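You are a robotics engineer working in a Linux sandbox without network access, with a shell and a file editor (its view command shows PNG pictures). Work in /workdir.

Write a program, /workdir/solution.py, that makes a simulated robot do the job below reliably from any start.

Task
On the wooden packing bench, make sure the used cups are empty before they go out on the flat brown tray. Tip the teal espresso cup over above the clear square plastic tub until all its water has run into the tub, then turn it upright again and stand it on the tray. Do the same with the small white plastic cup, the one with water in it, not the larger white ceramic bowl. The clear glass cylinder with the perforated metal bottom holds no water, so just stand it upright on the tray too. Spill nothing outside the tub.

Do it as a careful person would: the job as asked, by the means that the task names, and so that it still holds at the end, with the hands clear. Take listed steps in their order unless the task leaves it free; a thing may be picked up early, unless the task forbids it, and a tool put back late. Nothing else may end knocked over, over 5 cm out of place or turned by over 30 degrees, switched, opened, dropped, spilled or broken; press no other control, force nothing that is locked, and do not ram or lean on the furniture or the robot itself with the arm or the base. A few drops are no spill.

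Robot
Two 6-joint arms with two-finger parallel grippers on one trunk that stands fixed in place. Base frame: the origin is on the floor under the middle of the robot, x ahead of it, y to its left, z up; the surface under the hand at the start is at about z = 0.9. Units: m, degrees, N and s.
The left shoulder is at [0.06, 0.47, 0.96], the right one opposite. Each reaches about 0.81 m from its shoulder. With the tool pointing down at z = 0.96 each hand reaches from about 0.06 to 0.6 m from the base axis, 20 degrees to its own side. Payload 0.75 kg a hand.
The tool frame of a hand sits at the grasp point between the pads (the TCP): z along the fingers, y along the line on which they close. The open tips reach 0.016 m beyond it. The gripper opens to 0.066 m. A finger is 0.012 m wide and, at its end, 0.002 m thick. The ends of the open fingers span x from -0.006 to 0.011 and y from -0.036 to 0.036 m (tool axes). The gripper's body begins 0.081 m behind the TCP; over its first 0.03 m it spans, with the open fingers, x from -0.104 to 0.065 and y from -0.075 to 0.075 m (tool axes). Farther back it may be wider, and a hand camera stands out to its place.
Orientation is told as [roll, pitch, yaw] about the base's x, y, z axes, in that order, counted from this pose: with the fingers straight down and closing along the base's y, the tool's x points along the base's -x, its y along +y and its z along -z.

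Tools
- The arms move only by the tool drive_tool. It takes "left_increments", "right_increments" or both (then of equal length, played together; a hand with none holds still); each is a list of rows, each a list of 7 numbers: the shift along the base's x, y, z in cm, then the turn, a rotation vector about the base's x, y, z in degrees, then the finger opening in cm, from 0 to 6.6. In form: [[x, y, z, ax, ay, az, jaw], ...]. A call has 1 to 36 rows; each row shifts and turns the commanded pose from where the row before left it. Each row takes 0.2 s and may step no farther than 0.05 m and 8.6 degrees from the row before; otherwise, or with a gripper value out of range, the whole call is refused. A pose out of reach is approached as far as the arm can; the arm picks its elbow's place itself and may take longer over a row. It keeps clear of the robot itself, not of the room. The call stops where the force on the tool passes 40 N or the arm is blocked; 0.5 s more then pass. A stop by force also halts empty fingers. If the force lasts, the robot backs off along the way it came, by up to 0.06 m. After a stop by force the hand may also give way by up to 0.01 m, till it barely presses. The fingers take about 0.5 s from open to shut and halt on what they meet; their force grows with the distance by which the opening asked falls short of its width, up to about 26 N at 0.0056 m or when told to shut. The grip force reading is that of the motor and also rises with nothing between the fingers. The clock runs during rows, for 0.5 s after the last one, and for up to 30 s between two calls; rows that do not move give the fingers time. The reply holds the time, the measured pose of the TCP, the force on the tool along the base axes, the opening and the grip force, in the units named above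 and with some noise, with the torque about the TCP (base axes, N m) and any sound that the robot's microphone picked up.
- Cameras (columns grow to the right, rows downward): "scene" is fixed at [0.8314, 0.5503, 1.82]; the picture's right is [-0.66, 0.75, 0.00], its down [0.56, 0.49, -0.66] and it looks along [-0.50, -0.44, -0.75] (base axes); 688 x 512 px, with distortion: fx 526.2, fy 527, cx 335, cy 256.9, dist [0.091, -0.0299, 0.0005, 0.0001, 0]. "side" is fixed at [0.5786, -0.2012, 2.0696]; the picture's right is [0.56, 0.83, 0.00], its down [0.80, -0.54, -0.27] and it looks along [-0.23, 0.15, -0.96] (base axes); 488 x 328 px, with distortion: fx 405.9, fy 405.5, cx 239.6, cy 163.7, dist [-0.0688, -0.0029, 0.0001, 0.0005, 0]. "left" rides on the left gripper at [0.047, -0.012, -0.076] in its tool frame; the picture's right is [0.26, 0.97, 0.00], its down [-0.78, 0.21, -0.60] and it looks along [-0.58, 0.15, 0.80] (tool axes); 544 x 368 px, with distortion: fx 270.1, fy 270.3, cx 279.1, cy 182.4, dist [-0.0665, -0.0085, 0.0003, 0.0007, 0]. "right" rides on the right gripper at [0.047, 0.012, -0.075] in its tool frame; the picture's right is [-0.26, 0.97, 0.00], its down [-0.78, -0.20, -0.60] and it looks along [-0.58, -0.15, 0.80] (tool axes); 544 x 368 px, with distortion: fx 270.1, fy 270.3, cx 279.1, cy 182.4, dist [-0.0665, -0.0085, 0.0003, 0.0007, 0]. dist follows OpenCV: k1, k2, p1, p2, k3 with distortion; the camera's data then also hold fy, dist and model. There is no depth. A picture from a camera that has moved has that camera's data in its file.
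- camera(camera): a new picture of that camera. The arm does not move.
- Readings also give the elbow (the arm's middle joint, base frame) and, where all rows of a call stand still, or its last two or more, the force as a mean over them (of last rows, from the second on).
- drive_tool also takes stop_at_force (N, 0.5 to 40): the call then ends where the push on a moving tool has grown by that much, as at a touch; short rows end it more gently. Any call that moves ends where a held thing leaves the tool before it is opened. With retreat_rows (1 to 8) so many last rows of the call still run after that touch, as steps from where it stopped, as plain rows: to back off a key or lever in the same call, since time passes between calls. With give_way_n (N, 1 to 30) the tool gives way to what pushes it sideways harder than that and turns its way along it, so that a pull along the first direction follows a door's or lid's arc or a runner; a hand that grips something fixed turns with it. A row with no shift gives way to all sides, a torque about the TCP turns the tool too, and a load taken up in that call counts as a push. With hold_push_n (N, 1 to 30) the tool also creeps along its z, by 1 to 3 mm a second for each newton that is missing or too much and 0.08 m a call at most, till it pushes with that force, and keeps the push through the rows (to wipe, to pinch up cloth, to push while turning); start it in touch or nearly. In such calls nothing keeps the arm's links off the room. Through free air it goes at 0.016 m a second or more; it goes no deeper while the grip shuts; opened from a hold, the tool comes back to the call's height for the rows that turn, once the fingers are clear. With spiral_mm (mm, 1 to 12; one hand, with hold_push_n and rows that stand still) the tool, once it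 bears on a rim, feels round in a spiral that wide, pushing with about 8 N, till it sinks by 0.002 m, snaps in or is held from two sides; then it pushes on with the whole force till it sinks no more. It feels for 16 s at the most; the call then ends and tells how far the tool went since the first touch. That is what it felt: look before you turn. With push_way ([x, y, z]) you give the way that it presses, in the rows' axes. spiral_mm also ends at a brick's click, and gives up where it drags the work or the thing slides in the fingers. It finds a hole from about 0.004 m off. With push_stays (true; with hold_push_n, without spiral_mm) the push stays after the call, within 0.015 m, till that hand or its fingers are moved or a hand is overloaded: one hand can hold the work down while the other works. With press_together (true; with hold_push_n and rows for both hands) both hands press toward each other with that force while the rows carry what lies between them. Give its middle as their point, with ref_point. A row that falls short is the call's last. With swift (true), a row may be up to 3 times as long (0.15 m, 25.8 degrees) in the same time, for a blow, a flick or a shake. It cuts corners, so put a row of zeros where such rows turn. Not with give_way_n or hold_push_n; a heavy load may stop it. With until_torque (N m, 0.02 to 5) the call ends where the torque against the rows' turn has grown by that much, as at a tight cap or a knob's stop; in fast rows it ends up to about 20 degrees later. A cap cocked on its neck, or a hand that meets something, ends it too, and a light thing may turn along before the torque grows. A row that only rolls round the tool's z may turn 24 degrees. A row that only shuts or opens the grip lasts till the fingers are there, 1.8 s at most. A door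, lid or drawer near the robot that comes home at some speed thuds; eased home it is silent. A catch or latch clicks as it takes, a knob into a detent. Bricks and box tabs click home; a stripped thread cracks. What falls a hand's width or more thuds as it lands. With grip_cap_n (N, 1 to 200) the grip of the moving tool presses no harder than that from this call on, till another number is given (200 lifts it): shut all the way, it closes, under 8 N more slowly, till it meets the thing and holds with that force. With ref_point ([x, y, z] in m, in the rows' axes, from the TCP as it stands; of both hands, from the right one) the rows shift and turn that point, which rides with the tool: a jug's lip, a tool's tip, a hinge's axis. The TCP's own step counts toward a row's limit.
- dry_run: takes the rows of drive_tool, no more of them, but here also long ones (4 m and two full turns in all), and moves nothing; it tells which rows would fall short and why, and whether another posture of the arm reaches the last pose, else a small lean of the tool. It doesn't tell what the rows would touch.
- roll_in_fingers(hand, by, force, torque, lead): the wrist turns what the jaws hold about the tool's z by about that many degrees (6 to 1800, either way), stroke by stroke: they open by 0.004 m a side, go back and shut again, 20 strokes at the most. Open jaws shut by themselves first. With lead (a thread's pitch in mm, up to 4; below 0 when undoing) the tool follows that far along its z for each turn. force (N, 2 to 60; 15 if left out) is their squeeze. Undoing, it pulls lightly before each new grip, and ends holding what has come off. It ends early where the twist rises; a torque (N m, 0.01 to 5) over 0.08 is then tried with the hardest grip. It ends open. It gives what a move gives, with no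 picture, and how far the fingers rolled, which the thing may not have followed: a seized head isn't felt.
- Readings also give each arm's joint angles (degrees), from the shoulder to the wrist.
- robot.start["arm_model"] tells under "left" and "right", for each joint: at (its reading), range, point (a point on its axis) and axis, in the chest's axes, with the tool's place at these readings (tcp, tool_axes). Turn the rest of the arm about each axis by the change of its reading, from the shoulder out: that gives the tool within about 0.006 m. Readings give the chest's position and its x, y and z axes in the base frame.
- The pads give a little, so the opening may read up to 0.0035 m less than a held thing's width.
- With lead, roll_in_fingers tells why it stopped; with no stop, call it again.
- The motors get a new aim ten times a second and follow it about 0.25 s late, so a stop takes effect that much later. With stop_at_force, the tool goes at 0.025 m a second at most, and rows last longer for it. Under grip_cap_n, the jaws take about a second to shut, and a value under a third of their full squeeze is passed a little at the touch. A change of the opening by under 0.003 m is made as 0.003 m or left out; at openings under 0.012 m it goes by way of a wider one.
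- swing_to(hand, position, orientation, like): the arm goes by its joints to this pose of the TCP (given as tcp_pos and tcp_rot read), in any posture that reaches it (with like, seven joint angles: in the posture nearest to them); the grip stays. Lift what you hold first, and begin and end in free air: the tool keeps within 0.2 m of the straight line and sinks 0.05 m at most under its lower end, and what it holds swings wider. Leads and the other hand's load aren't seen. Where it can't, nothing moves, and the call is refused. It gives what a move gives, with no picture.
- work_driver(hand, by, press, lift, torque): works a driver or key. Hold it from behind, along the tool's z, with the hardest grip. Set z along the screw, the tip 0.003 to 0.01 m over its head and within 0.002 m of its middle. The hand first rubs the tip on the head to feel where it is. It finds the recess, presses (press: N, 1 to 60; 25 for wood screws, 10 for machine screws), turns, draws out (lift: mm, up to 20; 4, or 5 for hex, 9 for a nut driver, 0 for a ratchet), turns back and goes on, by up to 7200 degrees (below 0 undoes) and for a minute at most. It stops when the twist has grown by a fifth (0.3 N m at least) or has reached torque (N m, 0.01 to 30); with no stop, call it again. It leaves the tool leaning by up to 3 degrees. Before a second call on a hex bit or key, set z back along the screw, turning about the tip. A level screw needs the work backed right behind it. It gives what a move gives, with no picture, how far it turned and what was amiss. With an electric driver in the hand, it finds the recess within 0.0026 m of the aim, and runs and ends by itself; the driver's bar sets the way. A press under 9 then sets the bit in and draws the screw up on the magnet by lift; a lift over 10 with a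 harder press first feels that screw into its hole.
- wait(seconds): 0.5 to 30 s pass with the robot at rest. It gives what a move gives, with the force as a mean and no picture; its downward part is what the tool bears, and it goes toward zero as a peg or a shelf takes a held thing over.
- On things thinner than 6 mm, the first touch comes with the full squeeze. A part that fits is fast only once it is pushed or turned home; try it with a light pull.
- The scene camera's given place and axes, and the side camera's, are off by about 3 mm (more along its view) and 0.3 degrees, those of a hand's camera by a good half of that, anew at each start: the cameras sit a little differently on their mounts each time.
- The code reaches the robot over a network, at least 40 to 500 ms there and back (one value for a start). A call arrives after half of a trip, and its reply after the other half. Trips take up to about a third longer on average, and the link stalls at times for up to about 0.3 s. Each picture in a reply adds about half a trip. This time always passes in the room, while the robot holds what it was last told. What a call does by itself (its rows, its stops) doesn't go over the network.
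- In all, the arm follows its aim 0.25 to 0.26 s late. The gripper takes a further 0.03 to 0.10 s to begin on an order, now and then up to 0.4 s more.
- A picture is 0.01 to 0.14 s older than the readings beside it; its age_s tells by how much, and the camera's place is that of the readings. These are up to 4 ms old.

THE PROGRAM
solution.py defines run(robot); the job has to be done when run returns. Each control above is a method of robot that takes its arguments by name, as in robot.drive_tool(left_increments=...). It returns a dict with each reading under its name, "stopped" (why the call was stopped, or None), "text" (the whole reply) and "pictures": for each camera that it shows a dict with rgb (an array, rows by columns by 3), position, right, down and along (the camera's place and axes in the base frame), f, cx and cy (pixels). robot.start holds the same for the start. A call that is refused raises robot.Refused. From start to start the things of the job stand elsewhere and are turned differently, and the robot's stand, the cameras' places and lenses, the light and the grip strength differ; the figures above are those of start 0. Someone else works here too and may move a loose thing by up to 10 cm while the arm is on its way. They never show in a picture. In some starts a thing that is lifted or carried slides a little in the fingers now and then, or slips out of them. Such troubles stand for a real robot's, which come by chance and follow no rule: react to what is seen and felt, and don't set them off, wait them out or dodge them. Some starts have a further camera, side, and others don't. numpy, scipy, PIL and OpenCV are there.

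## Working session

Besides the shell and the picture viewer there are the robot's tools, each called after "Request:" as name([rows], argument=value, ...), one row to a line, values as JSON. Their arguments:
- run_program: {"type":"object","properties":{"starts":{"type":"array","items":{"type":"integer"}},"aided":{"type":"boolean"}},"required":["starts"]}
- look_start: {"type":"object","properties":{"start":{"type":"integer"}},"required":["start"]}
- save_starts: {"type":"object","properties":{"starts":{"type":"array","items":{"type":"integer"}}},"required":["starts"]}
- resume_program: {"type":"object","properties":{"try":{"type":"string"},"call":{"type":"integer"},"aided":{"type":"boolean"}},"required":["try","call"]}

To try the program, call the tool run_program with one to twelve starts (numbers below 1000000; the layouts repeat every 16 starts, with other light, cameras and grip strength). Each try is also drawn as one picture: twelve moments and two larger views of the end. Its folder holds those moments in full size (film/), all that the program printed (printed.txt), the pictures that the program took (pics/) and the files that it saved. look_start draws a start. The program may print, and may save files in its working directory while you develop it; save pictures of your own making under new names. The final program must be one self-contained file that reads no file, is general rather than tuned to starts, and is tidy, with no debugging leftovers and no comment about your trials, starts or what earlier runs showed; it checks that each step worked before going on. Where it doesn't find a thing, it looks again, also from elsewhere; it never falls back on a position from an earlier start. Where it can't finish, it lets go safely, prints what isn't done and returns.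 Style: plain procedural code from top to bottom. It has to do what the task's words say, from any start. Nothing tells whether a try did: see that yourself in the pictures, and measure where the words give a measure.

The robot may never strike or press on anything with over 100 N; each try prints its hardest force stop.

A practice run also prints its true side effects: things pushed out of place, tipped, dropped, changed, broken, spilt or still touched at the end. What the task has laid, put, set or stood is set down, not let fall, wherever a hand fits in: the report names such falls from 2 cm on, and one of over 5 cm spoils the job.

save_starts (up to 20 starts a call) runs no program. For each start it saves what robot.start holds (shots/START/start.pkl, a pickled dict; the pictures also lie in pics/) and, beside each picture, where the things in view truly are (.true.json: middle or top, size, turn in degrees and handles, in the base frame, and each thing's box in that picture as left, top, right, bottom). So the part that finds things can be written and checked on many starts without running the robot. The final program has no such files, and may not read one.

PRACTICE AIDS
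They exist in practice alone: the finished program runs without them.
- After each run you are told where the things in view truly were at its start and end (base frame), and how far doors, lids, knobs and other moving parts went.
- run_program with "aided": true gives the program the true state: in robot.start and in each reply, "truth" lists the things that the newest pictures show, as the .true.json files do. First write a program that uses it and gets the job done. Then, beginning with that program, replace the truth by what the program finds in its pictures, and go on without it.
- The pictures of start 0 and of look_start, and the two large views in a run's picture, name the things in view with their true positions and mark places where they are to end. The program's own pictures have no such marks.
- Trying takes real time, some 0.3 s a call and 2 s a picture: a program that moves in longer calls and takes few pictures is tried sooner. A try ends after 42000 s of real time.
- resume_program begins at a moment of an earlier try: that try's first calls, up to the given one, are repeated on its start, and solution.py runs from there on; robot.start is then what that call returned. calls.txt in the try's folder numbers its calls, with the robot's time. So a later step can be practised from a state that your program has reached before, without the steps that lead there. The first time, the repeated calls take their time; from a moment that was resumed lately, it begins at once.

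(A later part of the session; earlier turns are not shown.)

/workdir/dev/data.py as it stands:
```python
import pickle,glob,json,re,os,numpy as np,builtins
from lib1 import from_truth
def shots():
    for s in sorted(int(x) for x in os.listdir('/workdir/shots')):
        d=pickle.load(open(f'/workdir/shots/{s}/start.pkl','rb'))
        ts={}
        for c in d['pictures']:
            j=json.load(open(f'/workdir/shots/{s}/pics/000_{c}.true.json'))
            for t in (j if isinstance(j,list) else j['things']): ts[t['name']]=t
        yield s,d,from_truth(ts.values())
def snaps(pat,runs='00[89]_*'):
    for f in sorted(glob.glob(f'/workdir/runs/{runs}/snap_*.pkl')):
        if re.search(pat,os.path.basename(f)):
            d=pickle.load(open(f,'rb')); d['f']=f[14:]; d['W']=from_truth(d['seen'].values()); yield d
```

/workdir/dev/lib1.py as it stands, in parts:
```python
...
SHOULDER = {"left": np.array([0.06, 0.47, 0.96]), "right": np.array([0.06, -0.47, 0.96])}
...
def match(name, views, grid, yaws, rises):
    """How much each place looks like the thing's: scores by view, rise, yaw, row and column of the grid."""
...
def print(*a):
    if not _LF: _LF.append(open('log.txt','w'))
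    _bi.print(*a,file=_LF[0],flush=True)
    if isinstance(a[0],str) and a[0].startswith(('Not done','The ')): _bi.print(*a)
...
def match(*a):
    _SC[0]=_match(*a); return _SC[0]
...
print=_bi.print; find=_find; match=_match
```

```bash
cd /workdir/dev; python3 - <<'E'
import cv2,numpy as np,glob
rows=[]
for k in ('esp_a','esp_b','whi_a'):
    r=[]
    for s in (108,109,110,111):
        im=cv2.imread(f'/workdir/runs/015_start{s}/peek_{k}.png')
        im=np.zeros((170,170,3),'u1') if im is None else im
        im=cv2.resize(im,(440,440),interpolation=cv2.INTER_CUBIC); cv2.putText(im,f'{s} {k}',(4,18),0,.6,(0,255,0),2); r.append(im)
    rows.append(np.hstack(r))
cv2.imwrite('m1.png',np.vstack(rows))
E
cut -c1-200 ../runs/015_start111/log.txt | head -120
```

```text
   find tray 2 0.21 top [2.53 1.85] (array([0.407, 0.197, 0.9  ]), 0) ('err', array([ 7., -2.,  0.]), -179)
   find tub 2 0.21 top [2.22 2.27] (array([ 0.46 , -0.151,  0.9  ]), 5) ('err', array([2., 2., 0.]), -178)
   find espresso cup 4 0.21 top [1.76 1.73 0.48 1.65] (array([ 0.397, -0.42 ,  0.956]), 140) ('err', array([-1.,  2.,  0.]), -3)
   find white cup 4 0.21 top [1.43 1.51 0.55 1.07] (array([ 0.461, -0.274,  0.945]), 0) ('err', array([2., 2., 0.]), -1)
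   find glass 4 0.21 top [1.12 1.75 1.79 0.52] (array([0.357, 0.464, 0.985]), 0) ('err', array([ 2.,  6., -0.]), 17)
1 esp-esp-closein rows8 t 5.0 right [0.3774, -0.3746, 1.0103] [-10.2, -36.6, -19.1] lag [-1. -2.  4.] F [0.6, -0.2, 6.4] gap 0.0341 [37.4, -12.9, 0.0, 121.8, -40.3, 65.0, 75.6]  
   find espresso cup hand 0.035 top [1.93] (array([ 0.394, -0.423,  0.95 ]), 140) ('err', array([-4., -0., -6.]), -3)
   find tub 2 0.13 top [2.19 2.25] (array([ 0.46 , -0.153,  0.9  ]), 0) ('err', array([ 2.,  0., -0.]), 177)
5 esp-esp-closein rows9 t 8.2 right [0.4049, -0.3976, 0.9514] [-10.1, -36.9, -18.9] lag [-4.  1.  3.] F [0.7, 3.7, 7.2] gap 0.0065 [30.5, -6.1, 0.0, 127.4, -46.1, 51.4, 80.2]  
6 esp-esp-pour rows12 t 11.2 right [0.4693, -0.1343, 1.0833] [-10.6, -35.8, 11.9] lag [-2. -3. -8.] F [-11.9, -13.4, -6.9] gap 0.0062 [50.3, 18.8, 0.0, 67.8, -31.5, 73.3, 45.6]  
      truth espresso cup [0.461, -0.161, 1.062] 173.0 7 [1.028, 1.096]
   find tub 2 0.13 top [1.95 0.84] (array([ 0.463, -0.153,  0.9  ]), 5) ('err', array([ 5.,  0., -0.]), -178)
9 esp-esp-pour rows22 t 16.4 right [0.4958, -0.1641, 1.0542] [62.8, 48.7, -7.4] lag [ 0.  1. -4.] F [1.8, 1.7, 3.8] gap 0.006 [14.1, 30.8, 0.0, 73.2, 73.0, 85.5, 38.6]  
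      truth espresso cup [0.457, -0.155, 1.05] -125.0 100 [0.993, 1.106]
10 esp-esp-stand rows28 t 22.6 right [0.4172, 0.0837, 0.9783] [-9.0, -35.9, 83.9] lag [-1. -2. -9.] F [-14.3, -21.7, -5.6] gap 0.0049 [54.6, 41.0, 0.0, 50.7, 10.6, 52.7, -30.1]  
      truth espresso cup [0.443, 0.07, 0.953] -108.0 11 [0.915, 0.99]
   find tray 2 0.13 top [1.85 1.47] (array([0.415, 0.196, 0.9  ]), 0) ('err', array([15., -3.,  0.]), -179)
13 esp-esp-stand-setdown-withdraw rows14 t 26.4 right [0.4081, 0.0659, 1.0074] [-8.6, -35.2, 84.3] lag [ -0.   5. -29.] F [14.9, 20.9, 1.5] gap 0.0338 [54.2, 36.0, 0.0, 53.7, 10.9, 55.7, -30.8]  
      truth espresso cup [0.448, 0.077, 0.932] -97.0 0 [0.904, 0.96]
   find espresso cup hand 0.035 top [1.88] (array([0.45 , 0.09 , 0.959]), -100) ('err', array([ 1., -0., -1.]), -3)
15 esp rows29 t 30.5 right [0.4293, 0.0586, 1.0452] [27.5, -10.6, -15.3] lag [ -6. -23.  24.] F [-3.5, -5.1, 0.9] gap 0.0658 [55.0, 51.1, 0.0, 15.8, 0.2, 83.8, 67.7]  ['right hand out of reach, approa
16 esp-esp-gohome rows14 t 34.0 right [0.3047, -0.4711, 1.1597] [1.3, 1.3, -0.4] lag [ 4. -1.  1.] F [2.7, 0.9, -5.2] gap 0.0658 [-1.3, -17.8, 0.0, 89.2, 1.4, 109.9, -0.5]  
17 esp-esp-closein rows11 t 36.9 left [0.436, 0.1401, 1.008] [-8.6, -29.2, -20.4] lag [-3.  5. -4.] F [-7.4, 8.0, -1.3] gap 0.0341 [42.1, 9.2, 0.0, 93.5, -3.1, 47.1, 21.0]  
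   find espresso cup hand 0.035 top [1.65] (array([0.448, 0.083, 0.959]), -100) ('err', array([-2., -8., -1.]), -3)
   find tub 2 0.13 top [2.24 2.35] (array([ 0.46 , -0.151,  0.9  ]), 5) ('err', array([2., 2., 0.]), -178)
21 esp-esp-closein rows9 t 40.1 left [0.4621, 0.108, 0.9558] [-9.2, -29.9, -20.3] lag [-0.  1. -0.] F [-2.0, 0.6, 4.8] gap 0.0057 [42.9, 19.1, 0.0, 89.9, -3.7, 40.0, 22.3]  
      truth espresso cup [0.45, 0.078, 0.934] -94.0 4 [0.903, 0.966]
22 esp-esp-pour rows11 t 42.3 left [0.4723, -0.0003, 1.0849] [-8.6, -29.1, -20.1] lag [ -8. 116. -16.] F [-5.6, 8.1, -2.1] gap 0.0057 [50.9, 48.0, 0.0, 13.9, -6.7, 88.6, 26.9]  ['left hand out of reac
      truth espresso cup [0.458, -0.03, 1.063] -97.0 3 [1.032, 1.095]
   find tub 2 0.13 top [2.16 2.35] (array([ 0.46 , -0.153,  0.9  ]), 5) ('err', array([ 2.,  0., -0.]), -178)
25 esp-esp-pour rows6 t 43.3 left [0.4718, -0.0004, 1.0862] [-8.6, -29.1, -20.1] lag [ -9. 116. -15.] F [-3.3, 5.9, -1.2] gap 0.0057 [51.0, 48.2, 0.0, 13.3, -6.7, 89.0, 26.9]  ['left hand out of reach
   find tub 2 0.13 top [2.15 2.36] (array([ 0.46 , -0.153,  0.9  ]), 5) ('err', array([2., 0., 0.]), -178)
28 esp-esp-pour rows6 t 44.4 left [0.4717, -0.0005, 1.0863] [-8.7, -29.1, -20.1] lag [ -9. 116. -15.] F [-3.8, 5.5, 0.2] gap 0.0057 [51.0, 48.2, 0.0, 13.2, -6.8, 89.0, 26.9]  ['left hand out of reach,
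   find tub 2 0.13 top [2.16 2.35] (array([ 0.46 , -0.153,  0.9  ]), 5) ('err', array([2., 0., 0.]), -178)
31 esp-esp-pour rows6 t 45.5 left [0.4709, -0.0016, 1.0871] [-8.7, -29.3, -20.2] lag [-10. 115. -14.] F [-2.4, 4.2, 1.2] gap 0.0057 [51.1, 48.4, 0.0, 12.8, -6.8, 89.2, 26.9]  ['left hand out of reach,
   find tub 2 0.13 top [2.14 2.34] (array([ 0.46 , -0.153,  0.9  ]), 5) ('err', array([2., 0., 0.]), -178)
34 esp-esp-pour rows6 t 46.5 left [0.4703, -0.0026, 1.0871] [-8.8, -29.4, -20.1] lag [-10. 114. -14.] F [0.5, 1.6, 2.4] gap 0.0057 [51.2, 48.5, 0.0, 12.6, -6.9, 89.1, 27.0]  ['left hand out of reach, 
   find tub 2 0.13 top [2.16 2.36] (array([ 0.46 , -0.153,  0.9  ]), 5) ('err', array([2., 0., 0.]), -178)
37 esp-esp-letgo rows7 t 48.7 left [0.4591, 0.1077, 0.9778] [-8.4, -28.3, -20.9] lag [ -3.   1. -13.] F [13.9, -14.6, 0.4] gap 0.0057 [43.2, 18.3, 0.0, 86.1, -3.4, 46.4, 21.8]  
      truth espresso cup [0.446, 0.077, 0.956] -95.0 4 [0.924, 0.988]
38 esp-esp-letgo-setdown-withdraw rows14 t 52.3 left [0.4411, 0.1227, 1.0271] [-8.6, -28.2, -20.6] lag [ -3.   1. -15.] F [1.4, -0.5, -8.1] gap 0.0335 [43.3, 12.0, 0.0, 85.6, -3.0, 53.2, 21.7]  
      truth espresso cup [0.446, 0.079, 0.932] -95.0 0 [0.904, 0.96]
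   find espresso cup hand 0.035 top [1.64] (array([0.448, 0.085, 0.959]), -95) ('err', array([ 1., -7., -1.]), 0)
   find espresso cup 3 0.13 top [1.64 1.58 1.55] (array([0.447, 0.09 , 0.956]), -95) ('err', array([ 0., -3., -4.]), 0)
42 esp-esp-closein rows3 t 54.0 left [0.432, 0.1343, 1.0017] [-8.7, -28.9, -15.6] lag [ 0.  1. -7.] F [13.2, -11.1, 1.0] gap 0.0335 [44.2, 10.0, 0.0, 93.6, -7.5, 47.1, 30.0]  
   find espresso cup hand 0.035 top [1.57] (array([0.442, 0.087, 0.962]), -95) ('err', array([-5., -5.,  2.]), 0)
   find tub 2 0.13 top [2.26 2.32] (array([ 0.46 , -0.153,  0.9  ]), 5) ('err', array([2., 0., 0.]), -178)
46 esp-esp-closein rows8 t 57.1 left [0.451, 0.1156, 0.9678] [-9.6, -30.6, -15.2] lag [-4.  3.  9.] F [-2.0, 1.6, 4.1] gap 0.0044 [44.3, 15.8, 0.0, 92.6, -8.7, 40.5, 31.5]  
      truth espresso cup [0.445, 0.08, 0.934] -97.0 4 [0.903, 0.966]
47 esp-esp-pour rows11 t 59.1 left [0.4632, 0.0341, 1.0523] [-9.2, -30.0, -16.5] lag [-17. 152. -49.] F [9.1, -11.6, 6.3] gap 0.0 [49.9, 28.3, 0.0, 56.6, -8.7, 65.0, 32.4] stopped in row 6 (left hand)
      truth espresso cup [0.445, 0.075, 0.932] -88.0 0 [0.904, 0.96]
48 esp-esp-letgo-withdraw rows8 t 61.5 left [0.4469, 0.0479, 1.1371] [-9.0, -29.7, -16.4] lag [ 3.  1. -4.] F [-6.9, 9.3, -11.4] gap 0.0341 [50.4, 28.5, 0.0, 39.3, -8.3, 82.4, 30.4]  
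   find espresso cup 3 0.13 top [1.67 1.65 0.35] (array([0.445, 0.088, 0.956]), -90) ('err', array([ 1., -1., -4.]), -2)
52 esp-esp-closein rows6 t 63.7 left [0.4245, 0.1301, 1.0053] [-8.6, -28.9, -11.2] lag [-2.  0. -3.] F [11.7, -12.6, 1.8] gap 0.0341 [46.5, 9.8, 0.0, 93.1, -11.8, 48.9, 38.6]  
   find espresso cup hand 0.035 top [1.51] (array([0.44 , 0.083, 0.962]), -85) ('err', array([-4., -6.,  2.]), 3)
   find tub 2 0.13 top [2.27 2.33] (array([ 0.46 , -0.151,  0.9  ]), 5) ('err', array([2., 2., 0.]), -178)
56 esp-esp-closein rows9 t 66.9 left [0.4492, 0.1108, 0.9719] [-9.8, -30.6, -10.0] lag [-1.  2. 13.] F [0.5, -0.6, 6.7] gap 0.0031 [46.1, 16.3, 0.0, 91.1, -13.5, 42.5, 40.8]  
      truth espresso cup [0.447, 0.075, 0.934] -86.0 3 [0.903, 0.964]
57 esp-esp-pour rows11 t 69.0 left [0.4658, 0.0012, 1.0971] [-9.4, -30.1, -14.3] lag [-15. 117.  -4.] F [-8.6, 11.7, -5.3] gap 0.0031 [52.4, 45.7, 0.0, 16.4, -10.2, 88.1, 33.1]  ['left hand out of rea
      truth espresso cup [0.457, -0.034, 1.06] -92.0 3 [1.029, 1.091]
   find tub 2 0.13 top [2.08 2.34] (array([ 0.46 , -0.153,  0.9  ]), 0) ('err', array([2., 0., 0.]), 177)
60 esp-esp-pour rows6 t 70.0 left [0.4656, 0.0006, 1.097] [-9.4, -30.1, -14.3] lag [-15. 117.  -4.] F [-6.2, 8.2, -3.3] gap 0.0031 [52.4, 46.5, 0.0, 14.8, -10.1, 88.9, 33.0]  ['left hand out of reach,
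   find tub 2 0.13 top [2.08 2.31] (array([ 0.46 , -0.153,  0.9  ]), 0) ('err', array([2., 0., 0.]), 177)
63 esp-esp-pour rows6 t 71.1 left [0.4655, 0.0005, 1.0971] [-9.5, -30.1, -14.3] lag [-15. 117.  -4.] F [-4.6, 7.7, -2.5] gap 0.0031 [52.4, 46.5, 0.0, 14.7, -10.1, 89.0, 33.0]  ['left hand out of reach
   find tub 2 0.13 top [2.06 2.34] (array([ 0.46 , -0.153,  0.9  ]), 5) ('err', array([2., 0., 0.]), -178)
66 esp-esp-pour rows6 t 72.1 left [0.464, -0.0007, 1.0971] [-9.5, -30.0, -14.4] lag [-17. 115.  -4.] F [-6.0, 7.7, -3.2] gap 0.0031 [52.6, 46.7, 0.0, 14.3, -10.1, 89.2, 33.0]  ['left hand out of reach
   find tub 2 0.13 top [2.07 2.3 ] (array([ 0.46 , -0.153,  0.9  ]), 0) ('err', array([2., 0., 0.]), 177)
69 esp-esp-pour rows6 t 73.1 left [0.4639, -0.0008, 1.0972] [-9.5, -30.1, -14.4] lag [-17. 115.  -4.] F [-4.9, 8.5, -1.4] gap 0.0031 [52.6, 46.7, 0.0, 14.2, -10.1, 89.2, 33.0]  ['left hand out of reac
   find tub 2 0.13 top [2.08 2.3 ] (array([ 0.46 , -0.153,  0.9  ]), 0) ('err', array([2., 0., 0.]), 177)
72 esp-esp-letgo rows6 t 75.2 left [0.4476, 0.1084, 0.9802] [-8.0, -28.4, -11.7] lag [ -3.  -1. -14.] F [12.9, -15.2, 0.4] gap 0.0031 [46.3, 17.2, 0.0, 87.3, -11.9, 48.0, 38.4]  
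      truth espresso cup [0.443, 0.074, 0.941] -86.0 3 [0.911, 0.972]
73 esp-esp-letgo-setdown-withdraw rows14 t 78.7 left [0.4317, 0.1185, 1.0298] [-8.0, -28.2, -11.4] lag [  2.  -2. -16.] F [1.1, -0.1, -7.8] gap 0.0341 [47.0, 12.1, 0.0, 85.0, -11.2, 55.6, 37.6]  
      truth espresso cup [0.447, 0.068, 0.932] -86.0 0 [0.904, 0.96]
   find espresso cup hand 0.035 top [1.63] (array([0.448, 0.075, 0.962]), -90) ('err', array([ 2., -6.,  2.]), -4)
   find espresso cup 3 0.13 top [1.69 1.51 1.52] (array([0.448, 0.079, 0.956]), -85) ('err', array([ 2., -3., -4.]), 1)
77 esp-esp-closein rows3 t 80.3 left [0.4238, 0.1183, 1.0034] [-8.7, -29.2, -6.2] lag [-1. -1. -5.] F [9.9, -9.7, 1.7] gap 0.0341 [48.9, 11.9, 0.0, 90.8, -16.2, 50.6, 47.7]  
   find espresso cup hand 0.035 top [1.56] (array([0.44 , 0.074, 0.965]), -85) ('err', array([-6., -8.,  5.]), 1)
   find tub 2 0.13 top [2.24 2.36] (array([ 0.46 , -0.153,  0.9  ]), 5) ('err', array([ 2.,  0., -0.]), -178)
81 esp-esp-closein rows8 t 83.2 left [0.4446, 0.1004, 0.9687] [-9.7, -30.2, -5.4] lag [-3. -0.  7.] F [2.4, -3.6, 7.8] gap 0.0047 [48.5, 18.1, 0.0, 89.0, -17.7, 45.1, 49.8]  
      truth espresso cup [0.446, 0.065, 0.935] -87.0 5 [0.903, 0.967]
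82 esp-esp-pour rows11 t 85.3 left [0.4629, -0.0013, 1.0915] [-9.1, -29.7, -12.1] lag [-18. 116. -10.] F [-6.2, 9.0, -2.7] gap 0.0047 [53.2, 47.0, 0.0, 14.7, -11.7, 89.4, 35.8]  ['left hand out of rea
      truth espresso cup [0.456, -0.037, 1.059] -97.0 4 [1.027, 1.09]
   find tub 2 0.13 top [2.08 2.31] (array([ 0.46 , -0.151,  0.9  ]), 5) ('err', array([2., 2., 0.]), -178)
85 esp-esp-pour rows6 t 86.3 left [0.4627, -0.002, 1.0921] [-9.2, -29.8, -12.3] lag [-18. 115.  -9.] F [-4.5, 7.6, -2.0] gap 0.0047 [53.2, 47.3, 0.0, 14.1, -11.6, 89.6, 35.5]  ['left hand out of reach
   find tub 2 0.13 top [2.08 2.3 ] (array([ 0.46 , -0.151,  0.9  ]), 5) ('err', array([2., 2., 0.]), -178)
88 esp-esp-pour rows6 t 87.3 left [0.4627, -0.0021, 1.0922] [-9.2, -29.8, -12.3] lag [-18. 115.  -9.] F [-4.4, 7.0, -2.2] gap 0.0047 [53.2, 47.3, 0.0, 14.0, -11.6, 89.7, 35.5]  ['left hand out of reac
   find tub 2 0.13 top [2.08 2.28] (array([ 0.46 , -0.151,  0.9  ]), 0) ('err', array([2., 2., 0.]), 177)
91 esp-esp-pour rows6 t 88.3 left [0.4614, -0.0029, 1.0922] [-9.2, -29.8, -12.3] lag [-19. 115.  -9.] F [-2.9, 7.1, -1.4] gap 0.0047 [53.4, 47.5, 0.0, 13.6, -11.6, 89.9, 35.6]  ['left hand out of reac
      truth espresso cup [0.454, -0.039, 1.059] -97.0 4 [1.028, 1.091]
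   find tub 2 0.13 top [2.1  2.27] (array([ 0.46 , -0.151,  0.9  ]), 0) ('err', array([2., 2., 0.]), 177)
94 esp-esp-pour rows6 t 89.3 left [0.4613, -0.003, 1.0922] [-9.2, -29.8, -12.3] lag [-19. 114.  -9.] F [-3.5, 6.5, -0.1] gap 0.0047 [53.4, 47.6, 0.0, 13.5, -11.6, 90.0, 35.6]  ['left hand out of reach
   find tub 2 0.13 top [2.09 2.29] (array([ 0.46 , -0.151,  0.9  ]), 5) ('err', array([2., 2., 0.]), -178)
97 esp-esp-letgo rows6 t 91.2 left [0.445, 0.0997, 0.9821] [-7.7, -28.3, -6.7] lag [ -3.  -1. -15.] F [13.0, -15.4, 0.8] gap 0.0039 [48.5, 18.7, 0.0, 84.5, -15.8, 51.2, 46.9]  
      truth espresso cup [0.445, 0.065, 0.946] -84.0 3 [0.915, 0.977]
98 esp-esp-letgo-setdown-withdraw rows14 t 94.8 left [0.4259, 0.1077, 1.0319] [-7.9, -28.4, -6.1] lag [ -1.  -2. -17.] F [1.1, 0.3, -8.8] gap 0.0341 [49.7, 13.4, 0.0, 82.7, -15.4, 58.3, 46.7]  
      truth espresso cup [0.448, 0.062, 0.932] -83.0 0 [0.904, 0.96]
   find espresso cup hand 0.035 top [1.75] (array([0.445, 0.069, 0.965]), -85) ('err', array([-1., -7.,  5.]), -2)
   find espresso cup 3 0.13 top [1.66 1.28 1.55] (array([0.448, 0.071, 0.956]), -85) ('err', array([ 2., -4., -4.]), -2)
102 esp rows19 t 99.5 right [0.4284, 0.0277, 1.0242] [1.7, 22.0, -98.9] lag [ -5. -34.   6.] F [-12.6, -15.9, -6.1] gap 0.0658 [50.4, 50.4, 0.0, 19.4, 9.6, 90.1, 151.3]  ['right hand out of reach, app
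103 whi-whi-gohome rows11 t 102.4 left [0.3016, 0.4692, 1.1575] [-0.9, 1.2, -0.1] lag [ 1. -1. -1.] F [2.2, -0.8, -8.1] gap 0.0341 [-0.5, -18.6, 0.0, 90.4, 1.0, 109.4, -0.3]  
104 whi-whi-closein rows19 t 106.8 right [0.4502, -0.3172, 1.0063] [0.8, -28.3, 37.4] lag [-6. -1.  8.] F [1.4, 0.1, 6.2] gap 0.0338 [16.4, -3.4, 0.0, 109.1, 14.0, 48.9, -28.1]  
   find white cup hand 0.035 top [1.35] (array([ 0.459, -0.276,  0.945]), 0) ('err', array([-0., -0.,  0.]), -1)
   find tub 2 0.13 top [2.22 2.37] (array([ 0.46 , -0.151,  0.9  ]), 5) ('err', array([2., 2., 0.]), -178)
108 whi-whi-closein rows9 t 110.0 right [0.475, -0.2986, 0.951] [1.4, -28.6, 36.6] lag [-5.  0.  9.] F [2.6, -0.1, 8.1] gap 0.0044 [18.0, 5.3, 0.0, 109.7, 16.2, 39.3, -29.3]  
      truth white cup [0.458, -0.274, 0.923] 2.0 1 [0.9, 0.946]
109 whi-whi-pour rows10 t 112.6 right [0.4877, -0.1618, 1.0913] [1.1, -28.2, 68.6] lag [-2. -3.  1.] F [-16.7, -8.6, -10.7] gap 0.0042 [28.9, 19.6, 0.0, 61.8, 18.9, 77.6, -40.7]  
      truth white cup [0.463, -0.151, 1.061] 34.0 4 [1.035, 1.086]
   find tub 2 0.13 top [2.03 1.89] (array([ 0.46 , -0.153,  0.9  ]), 5) ('err', array([ 2.,  0., -0.]), -178)
112 whi-whi-pour rows23 t 117.9 right [0.448, -0.1129, 1.0505] [-75.1, 57.4, 95.9] lag [ -2.   5. -11.] F [9.4, 13.9, -3.8] gap 0.0029 [63.2, 20.6, 0.0, 97.5, -92.4, 68.7, -31.1]  
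      truth white cup [0.47, -0.14, 1.048] 66.0 107 [0.999, 1.096]
113 whi-whi-stand rows28 t 124.1 right [0.3472, 0.0518, 0.9861] [0.4, -28.1, 33.4] lag [-5. -4.  5.] F [0.1, -2.9, 3.5] gap 0.0026 [65.9, 33.2, 0.0, 59.9, -16.0, 63.4, 36.5]  
      truth white cup [0.333, 0.075, 0.955] 7.0 7 [0.927, 0.983]
   find tray 2 0.13 top [1.79 1.42] (array([0.409, 0.196, 0.9  ]), 0) ('err', array([ 9., -3.,  0.]), -179)
116 whi-whi-stand-setdown-withdraw rows14 t 127.9 right [0.331, 0.0443, 1.0124] [-0.8, -26.5, 33.8] lag [ -3.   1. -21.] F [2.7, 5.1, -5.5] gap 0.0338 [67.3, 31.2, 0.0, 57.8, -15.9, 69.6, 36.3]  
      truth white cup [0.337, 0.078, 0.927] 8.0 0 [0.904, 0.949]
   find white cup hand 0.035 top [1.13] (array([0.333, 0.075, 0.951]), -4) ('err', array([-4., -3.,  2.]), -12)
118 whi rows22 t 133.0 right [0.3161, 0.0629, 0.9955] [-0.6, 22.1, -90.3] lag [ -5.   1. -18.] F [11.1, 21.6, 3.8] gap 0.0658 [60.6, 36.4, 0.0, 50.9, 11.6, 73.8, 149.3]  
```

View /workdir/dev/m1.png

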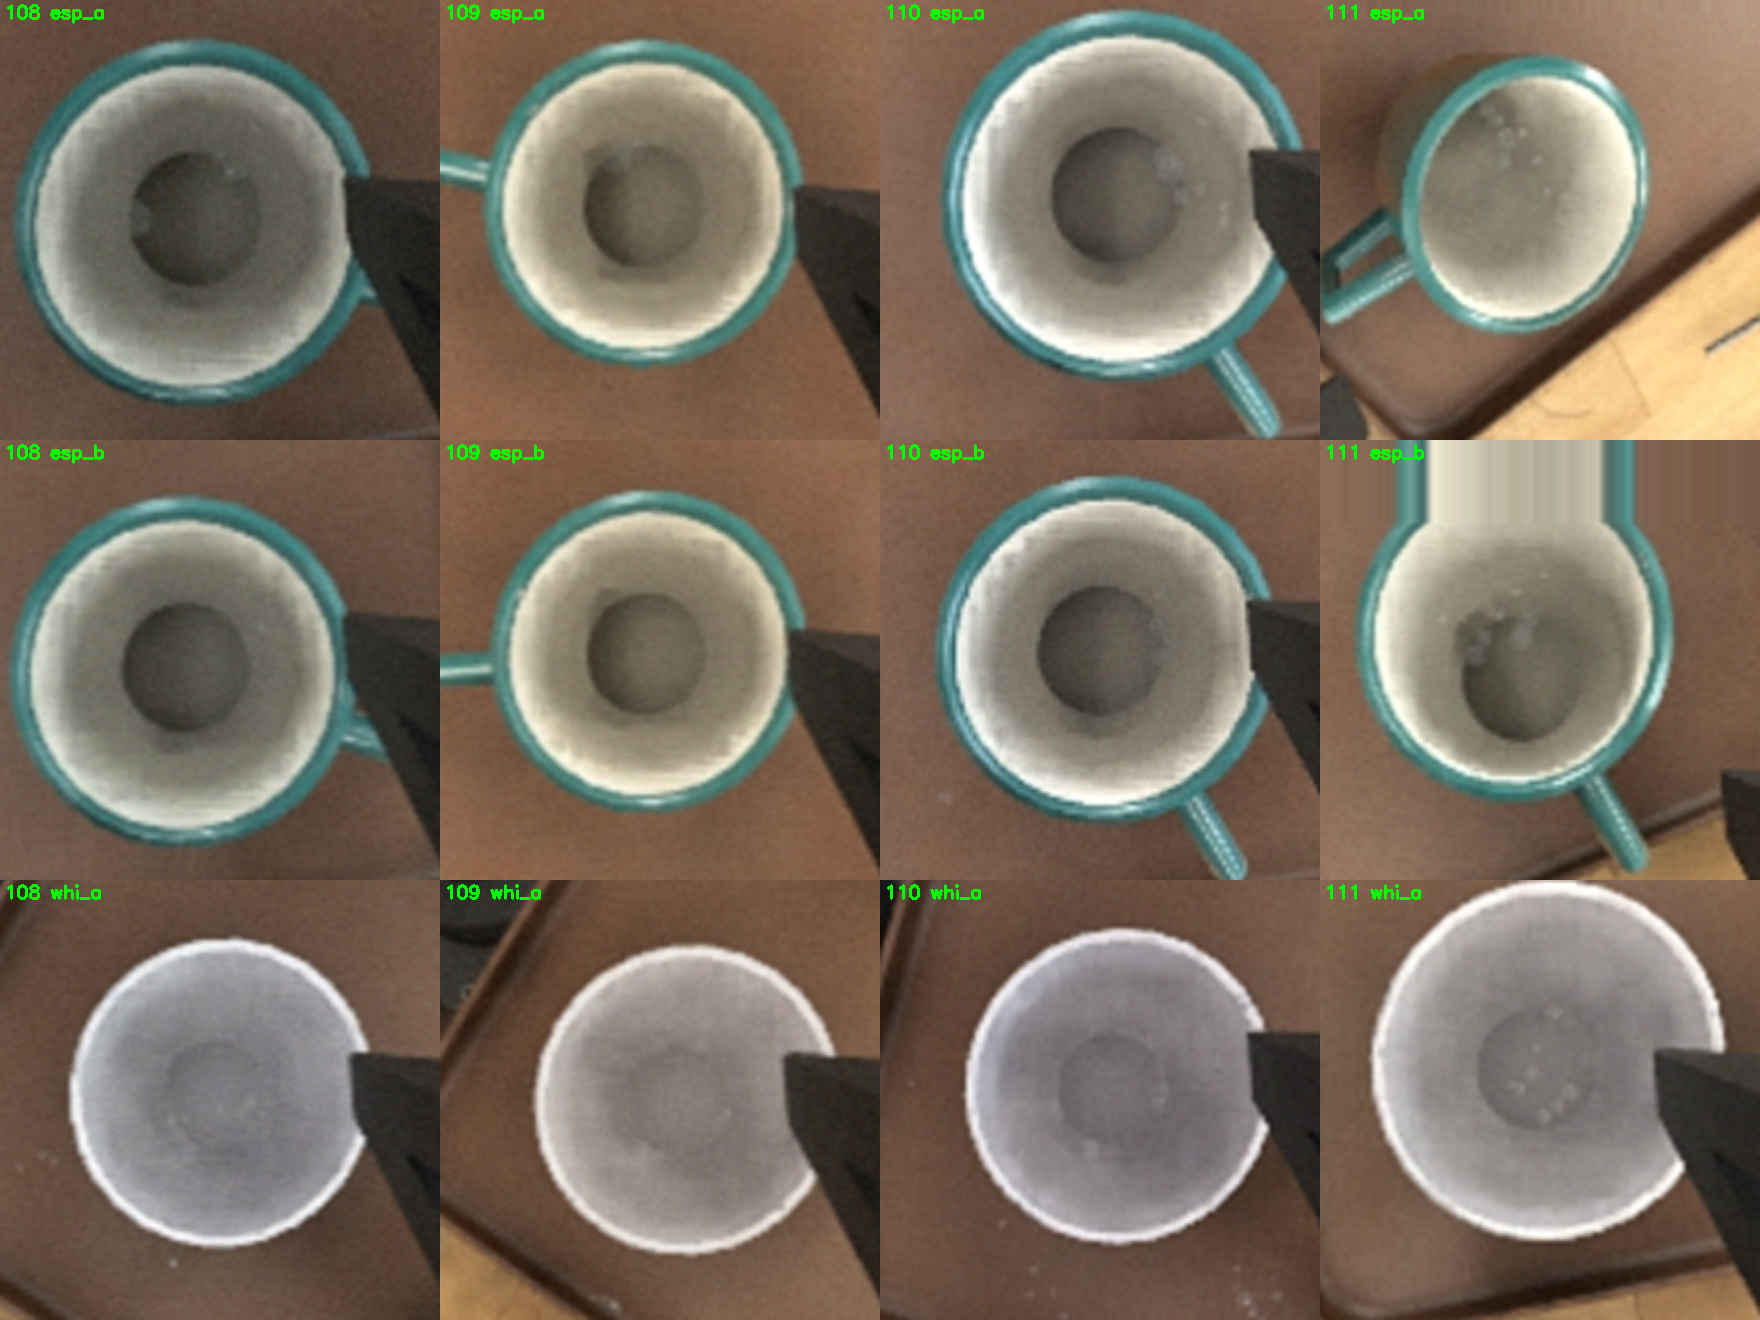

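```bash
cd /workdir/dev; python3 dr.py '015*' | sed 's/esp-esp/e/g; s/whi-whi/w/g' | cut -c1-330; python3 - <<'E'
import glob,re
for R in sorted(glob.glob('/workdir/runs/01[45]*'),key=lambda r:int(r.split('start')[1])):
    out=[]; prev=None
    for l in open(R+'/log.txt'):
        m=re.match(r'\d+ (\S+) rows\d+ t \S+ (\w+) .* lag \[(.*?)\] F \[(.*?)\] gap (\S+)',l)
        if not m: continue
        lag=[int(float(x)) for x in m[3].split()]
        if m[1].endswith('closein') and float(m[5])<.012: out.append(f"{m[1][:1]}{m[2][0]} {prev[2]:+d}>{lag} Fz{float(m[4].split(',')[2]):.0f} g{float(m[5])*1e3:.1f}")
        prev=lag
    print(R.split('start')[1],' | '.join(out))
E
```

```text
015_start108 sd 0.005 total mm2 2588 e-closein@6:10 e-pour@13:190 e-stand@25:842 e-closein@39:1058 e-pour@46:1099 e-stand@62:1643 w-closein@75:2110 w-pour@81:2572 w-stand@92:2588
015_start109 sd 0.009 total mm2 911 e-closein@5:0 e-pour@11:0 e-stand@24:51 e-closein@38:194 e-pour@45:219 e-stand@63:532 w-closein@76:869 w-pour@81:911 w-stand@92:911
015_start110 sd 0.007 total mm2 1301 e-closein@6:7 e-pour@15:79 e-stand@27:186 e-closein@42:236 e-pour@50:429 e-stand@64:500 w-closein@79:1072 w-pour@86:1258 w-stand@98:1301
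015_start111 sd 0.007 total mm2 9385 e-closein@5:30 e-pour@11:40 e-stand@23:363 e-closein@37:579 e-pour@42:579 e-pour@43:589 e-pour@44:589 e-pour@46:609 e-pour@46:715 e-search@52:811 e-closein@54:831 e-search@62:916 e-closein@64:1062 e-pour@69:1158 e-pour@70:1163 e-pour@71:1178 e-pour@72:1193 e-pour@73:1218 e-search@79:1596 e-cl
96 er -1>[0, 0, 2] Fz5 g5.0 | wr -7>[-4, 1, 2] Fz4 g5.8 | gl +3>[-1, 1, 5] Fz4 g2.2
97 er +1>[-1, -1, 3] Fz8 g5.8 | wr -4>[-2, -1, 1] Fz8 g4.1 | gl -3>[0, 0, 3] Fz4 g2.4
98 er +4>[-1, 0, 4] Fz10 g7.0 | wr +2>[-1, -1, 3] Fz5 g4.4 | gl -5>[-1, 0, 0] Fz9 g4.1
99 er +3>[-2, 0, 4] Fz4 g3.7 | wr +1>[-2, 1, -1] Fz8 g3.6 | gl +4>[-2, 0, 3] Fz4 g2.2
100 er +3>[-2, 2, 3] Fz7 g7.6 | wr -4>[-1, 3, 3] Fz10 g5.8 | gl -3>[-2, -1, 1] Fz4 g4.4
101 er +4>[-2, 2, 4] Fz10 g3.6 | wr +4>[-3, 0, 1] Fz8 g4.7 | gl +4>[-1, 0, 4] Fz10 g4.3
102 er +4>[-1, -1, 4] Fz9 g5.9 | wr +0>[-2, 1, 4] Fz9 g3.0 | gl -2>[-2, 1, 5] Fz10 g2.3
103 er +4>[0, 0, 3] Fz7 g5.7 | wr -10>[-3, -1, 0] Fz6 g6.2 | gl +4>[-1, 1, 2] Fz3 g2.5
104 er -1>[-2, -2, 1] Fz9 g6.2 | wr -2>[-1, -1, 3] Fz6 g6.8 | gl -1>[-2, 0, 3] Fz4 g4.0
105 er +3>[-2, 1, 3] Fz5 g7.0 | wr +3>[-2, -1, 1] Fz9 g7.6 | gl -2>[0, 1, 4] Fz6 g3.0
106 er +0>[0, -1, 3] Fz5 g3.6 | wr -8>[-2, 0, 2] Fz13 g4.7 | gl -6>[-2, 1, 1] Fz7 g2.1
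107 er +0>[-1, 1, -1] Fz7 g5.6 | wr -6>[-2, 0, 3] Fz7 g10.6 | wr +3>[-1, -1, 3] Fz5 g4.0 | gl -2>[-2, 0, 3] Fz10 g2.8
108 er +4>[-1, 0, 3] Fz4 g5.2 | er -20>[-2, 0, -1] Fz7 g6.7 | wr -5>[-1, 0, 4] Fz8 g5.9
109 er +2>[-1, 0, 4] Fz4 g4.9 | er -21>[-1, -2, -1] Fz5 g5.9 | wr -7>[-3, -1, 2] Fz9 g4.9
110 er +4>[-2, 0, 3] Fz5 g5.0 | er -18>[-2, 0, -1] Fz7 g5.0 | wr -7>[-1, -1, 2] Fz7 g5.8
111 er +4>[-4, 1, 3] Fz7 g6.5 | el -4>[0, 1, 0] Fz5 g5.7 | el -7>[-4, 3, 9] Fz4 g4.4 | el -3>[-1, 2, 13] Fz7 g3.1 | el -5>[-3, 0, 7] Fz8 g4.7 | wr +8>[-5, 0, 9] Fz8 g4.4
```

```bash
cd /workdir/dev; python3 - <<'E'
import pickle,numpy as np
from lib1 import *
M=pickle.load(open('/workdir/runs/015_start111/moves.pkl','rb'))
aim={h:None for h in SHOULDER}; last={'left':np.array([.3,.47,1.158]),'right':np.array([.3,-.47,1.158])}
for m in M:
    h='left' if 'left_increments' in m['k'] else 'right'; rows=np.array(m['k'][h+'_increments']); r=m['r']
    t=[l for l in r['text'].split('\n') if l and not l.startswith(('left_','right_','time','chest','truth')) and 'joints allow' not in l]
    if r['stopped'] or (t and 'rows6' not in m['tag'] and len(rows)>6): print(m['tag'],len(rows),r['stopped'],t,'\n   ',last[h],r[h+'_tcp_pos'],'\n',(np.cumsum(rows[:,:3],0)/100).round(3).tolist() if r['stopped'] else '')
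    last[h]=np.array(r[h+'_tcp_pos'])
E
grep -h "stopped in" ../runs/0*/log.txt ../runs/0*/printed.txt 2>/dev/null | cut -c1-330 | head
```

```text
esp 29 None ['right hand out of reach, approached as far as the arm can: row 17 (row 17: the arm is stretched; short by 0.002 m and 5.0 degrees)'] 
    [0.4081 0.0659 1.0074] [0.4293, 0.0586, 1.0452] 
 
esp-esp-pour 11 None ['left hand out of reach, approached as far as the arm can: row 7 (row 7: the arm is stretched; short by 0.015 m and 0.0 degrees)'] 
    [0.4621 0.108  0.9558] [0.4723, -0.0003, 1.0849] 
 
esp-esp-pour 11 stopped in row 6 (left hand): the held thing left the tool; the commanded pose is now the measured one ['stopped in row 6 (left hand): the held thing left the tool; the commanded pose is now the measured one'] 
    [0.451  0.1156 0.9678] [0.4632, 0.0341, 1.0523] 
 [[0.0, 0.0, 0.013], [0.001, -0.012, 0.027], [0.004, -0.034, 0.045], [0.007, -0.061, 0.063], [0.009, -0.08, 0.091], [0.011, -0.098, 0.12], [0.014, -0.125, 0.14], [0.018, -0.159, 0.149], [0.022, -0.195, 0.149], [0.025, -0.219, 0.146], [0.026, -0.23, 0.142]]
esp-esp-pour 11 None ['left hand out of reach, approached as far as the arm can: row 7 (row 7: the arm is stretched; short by 0.013 m and 0.0 degrees)'] 
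    [0.4492 0.1108 0.9719] [0.4658, 0.0012, 1.0971] 
 
esp-esp-pour 11 None ['left hand out of reach, approached as far as the arm can: row 7 (row 7: the arm is stretched; short by 0.014 m and 1.0 degrees)'] 
    [0.4446 0.1004 0.9687] [0.4629, -0.0013, 1.0915] 
 
esp 19 None ['right hand out of reach, approached as far as the arm can: row 18 (row 18: the arm is stretched; short by 0.021 m and 4.0 degrees)'] 
    [ 0.3047 -0.4711  1.1597] [0.4284, 0.0277, 1.0242] 
 
43 gcarry rows10 t 75.1 left [0.3997, 0.1733, 1.0421] [0.9, -29.9, 6.4] F [-0.6, 0.2, -0.7] gap 0.0 16.1 [52.2, 7.0, 0.0, 89.8, -27.5, 69.7, 65.4] stopped in row 10 (left hand): the held thing left the tool; the commanded pose is now the measured one ['stopped in row 10 (left hand): the held thing left the tool; the commanded po
9 espnear rows6 t 7.6 right [0.3025, -0.2446, 0.9761] [-10.1, -45.4, -52.1] F [-4.2, -10.3, -3.0] gap 0.0341 0.1 [62.7, 13.6, 0.0, 100.7, -34.5, 97.4, 124.5] stopped in row 6 (right hand): the force on the tool passed its limit at 45 N (the readings are from after the stop); the commanded pose is now the measured one ['stopped i
19 espnear rows6 t 15.2 right [0.3128, -0.2626, 0.9762] [-8.6, -44.6, -52.4] F [-3.7, -7.9, -1.1] gap 0.0338 0.1 [60.2, 10.8, 0.0, 104.2, -35.7, 94.0, 123.1] stopped in row 6 (right hand): the force on the tool passed its limit at 43 N (the readings are from after the stop); the commanded pose is now the measured one ['stopped i
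29 espnear rows6 t 23.3 right [0.325, -0.2804, 0.9762] [-8.9, -44.7, -50.5] F [-2.1, -7.7, -0.4] gap 0.0341 0.0 [57.7, 8.8, 0.0, 107.1, -37.8, 91.2, 120.3] stopped in row 6 (right hand): the force on the tool passed its limit at 42 N (the readings are from after the stop); the commanded pose is now the measured one ['stopped in 
39 espnear rows6 t 31.0 right [0.3359, -0.296, 0.9758] [-8.8, -44.6, -50.0] F [-4.9, -6.6, -0.7] gap 0.0341 0.0 [55.0, 7.4, 0.0, 109.0, -39.1, 88.9, 118.5] stopped in row 6 (right hand): the force on the tool passed its limit at 44 N (the readings are from after the stop); the commanded pose is now the measured one ['stopped in 
49 espnear rows6 t 38.6 right [0.3478, -0.3147, 0.976] [-9.0, -45.7, -43.6] F [-1.0, -5.5, 0.2] gap 0.0341 0.2 [53.0, 3.9, 0.0, 114.2, -43.5, 83.3, 114.2] stopped in row 6 (right hand): the force on the tool passed its limit at 45 N (the readings are from after the stop); the commanded pose is now the measured one ['stopped in r
47 esp-esp-pour rows11 t 59.1 left [0.4632, 0.0341, 1.0523] [-9.2, -30.0, -16.5] lag [-17. 152. -49.] F [9.1, -11.6, 6.3] gap 0.0 [49.9, 28.3, 0.0, 56.6, -8.7, 65.0, 32.4] stopped in row 6 (left hand): the held thing left the tool; the commanded pose is now the measured one ['stopped in row 6 (left hand): the held thing left the
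down 62.4 [0.4941, -0.1226, 0.9525] [9.0, -19.1, 38.6] F [-10.0, -7.4, -3.5] gap 0.0034 33.3 [35.0, 28.9, 0.0, 71.6, 11.5, 61.4, -9.0] stopped in row 16 (right hand): the force on the tool changed by as much as was asked; the commanded pose now lies on the row's line, as far along as the tool got ["stopped in row 16 (right hand)
34 above rows18 t 45.7 right [0.5045, -0.328, 1.203] [0.3, -14.4, 8.2] F [-8.7, -2.5, -13.1] gap 0.0658 0.1 [18.7, 36.9, 0.0, 2.3, -2.9, 126.6, 8.4] stopped in row 18 (right hand): the arm was blocked; the commanded pose is now the measured one ['stops so far: 1', 'stopped in row 18 (right hand): the arm was blocked; the command
```

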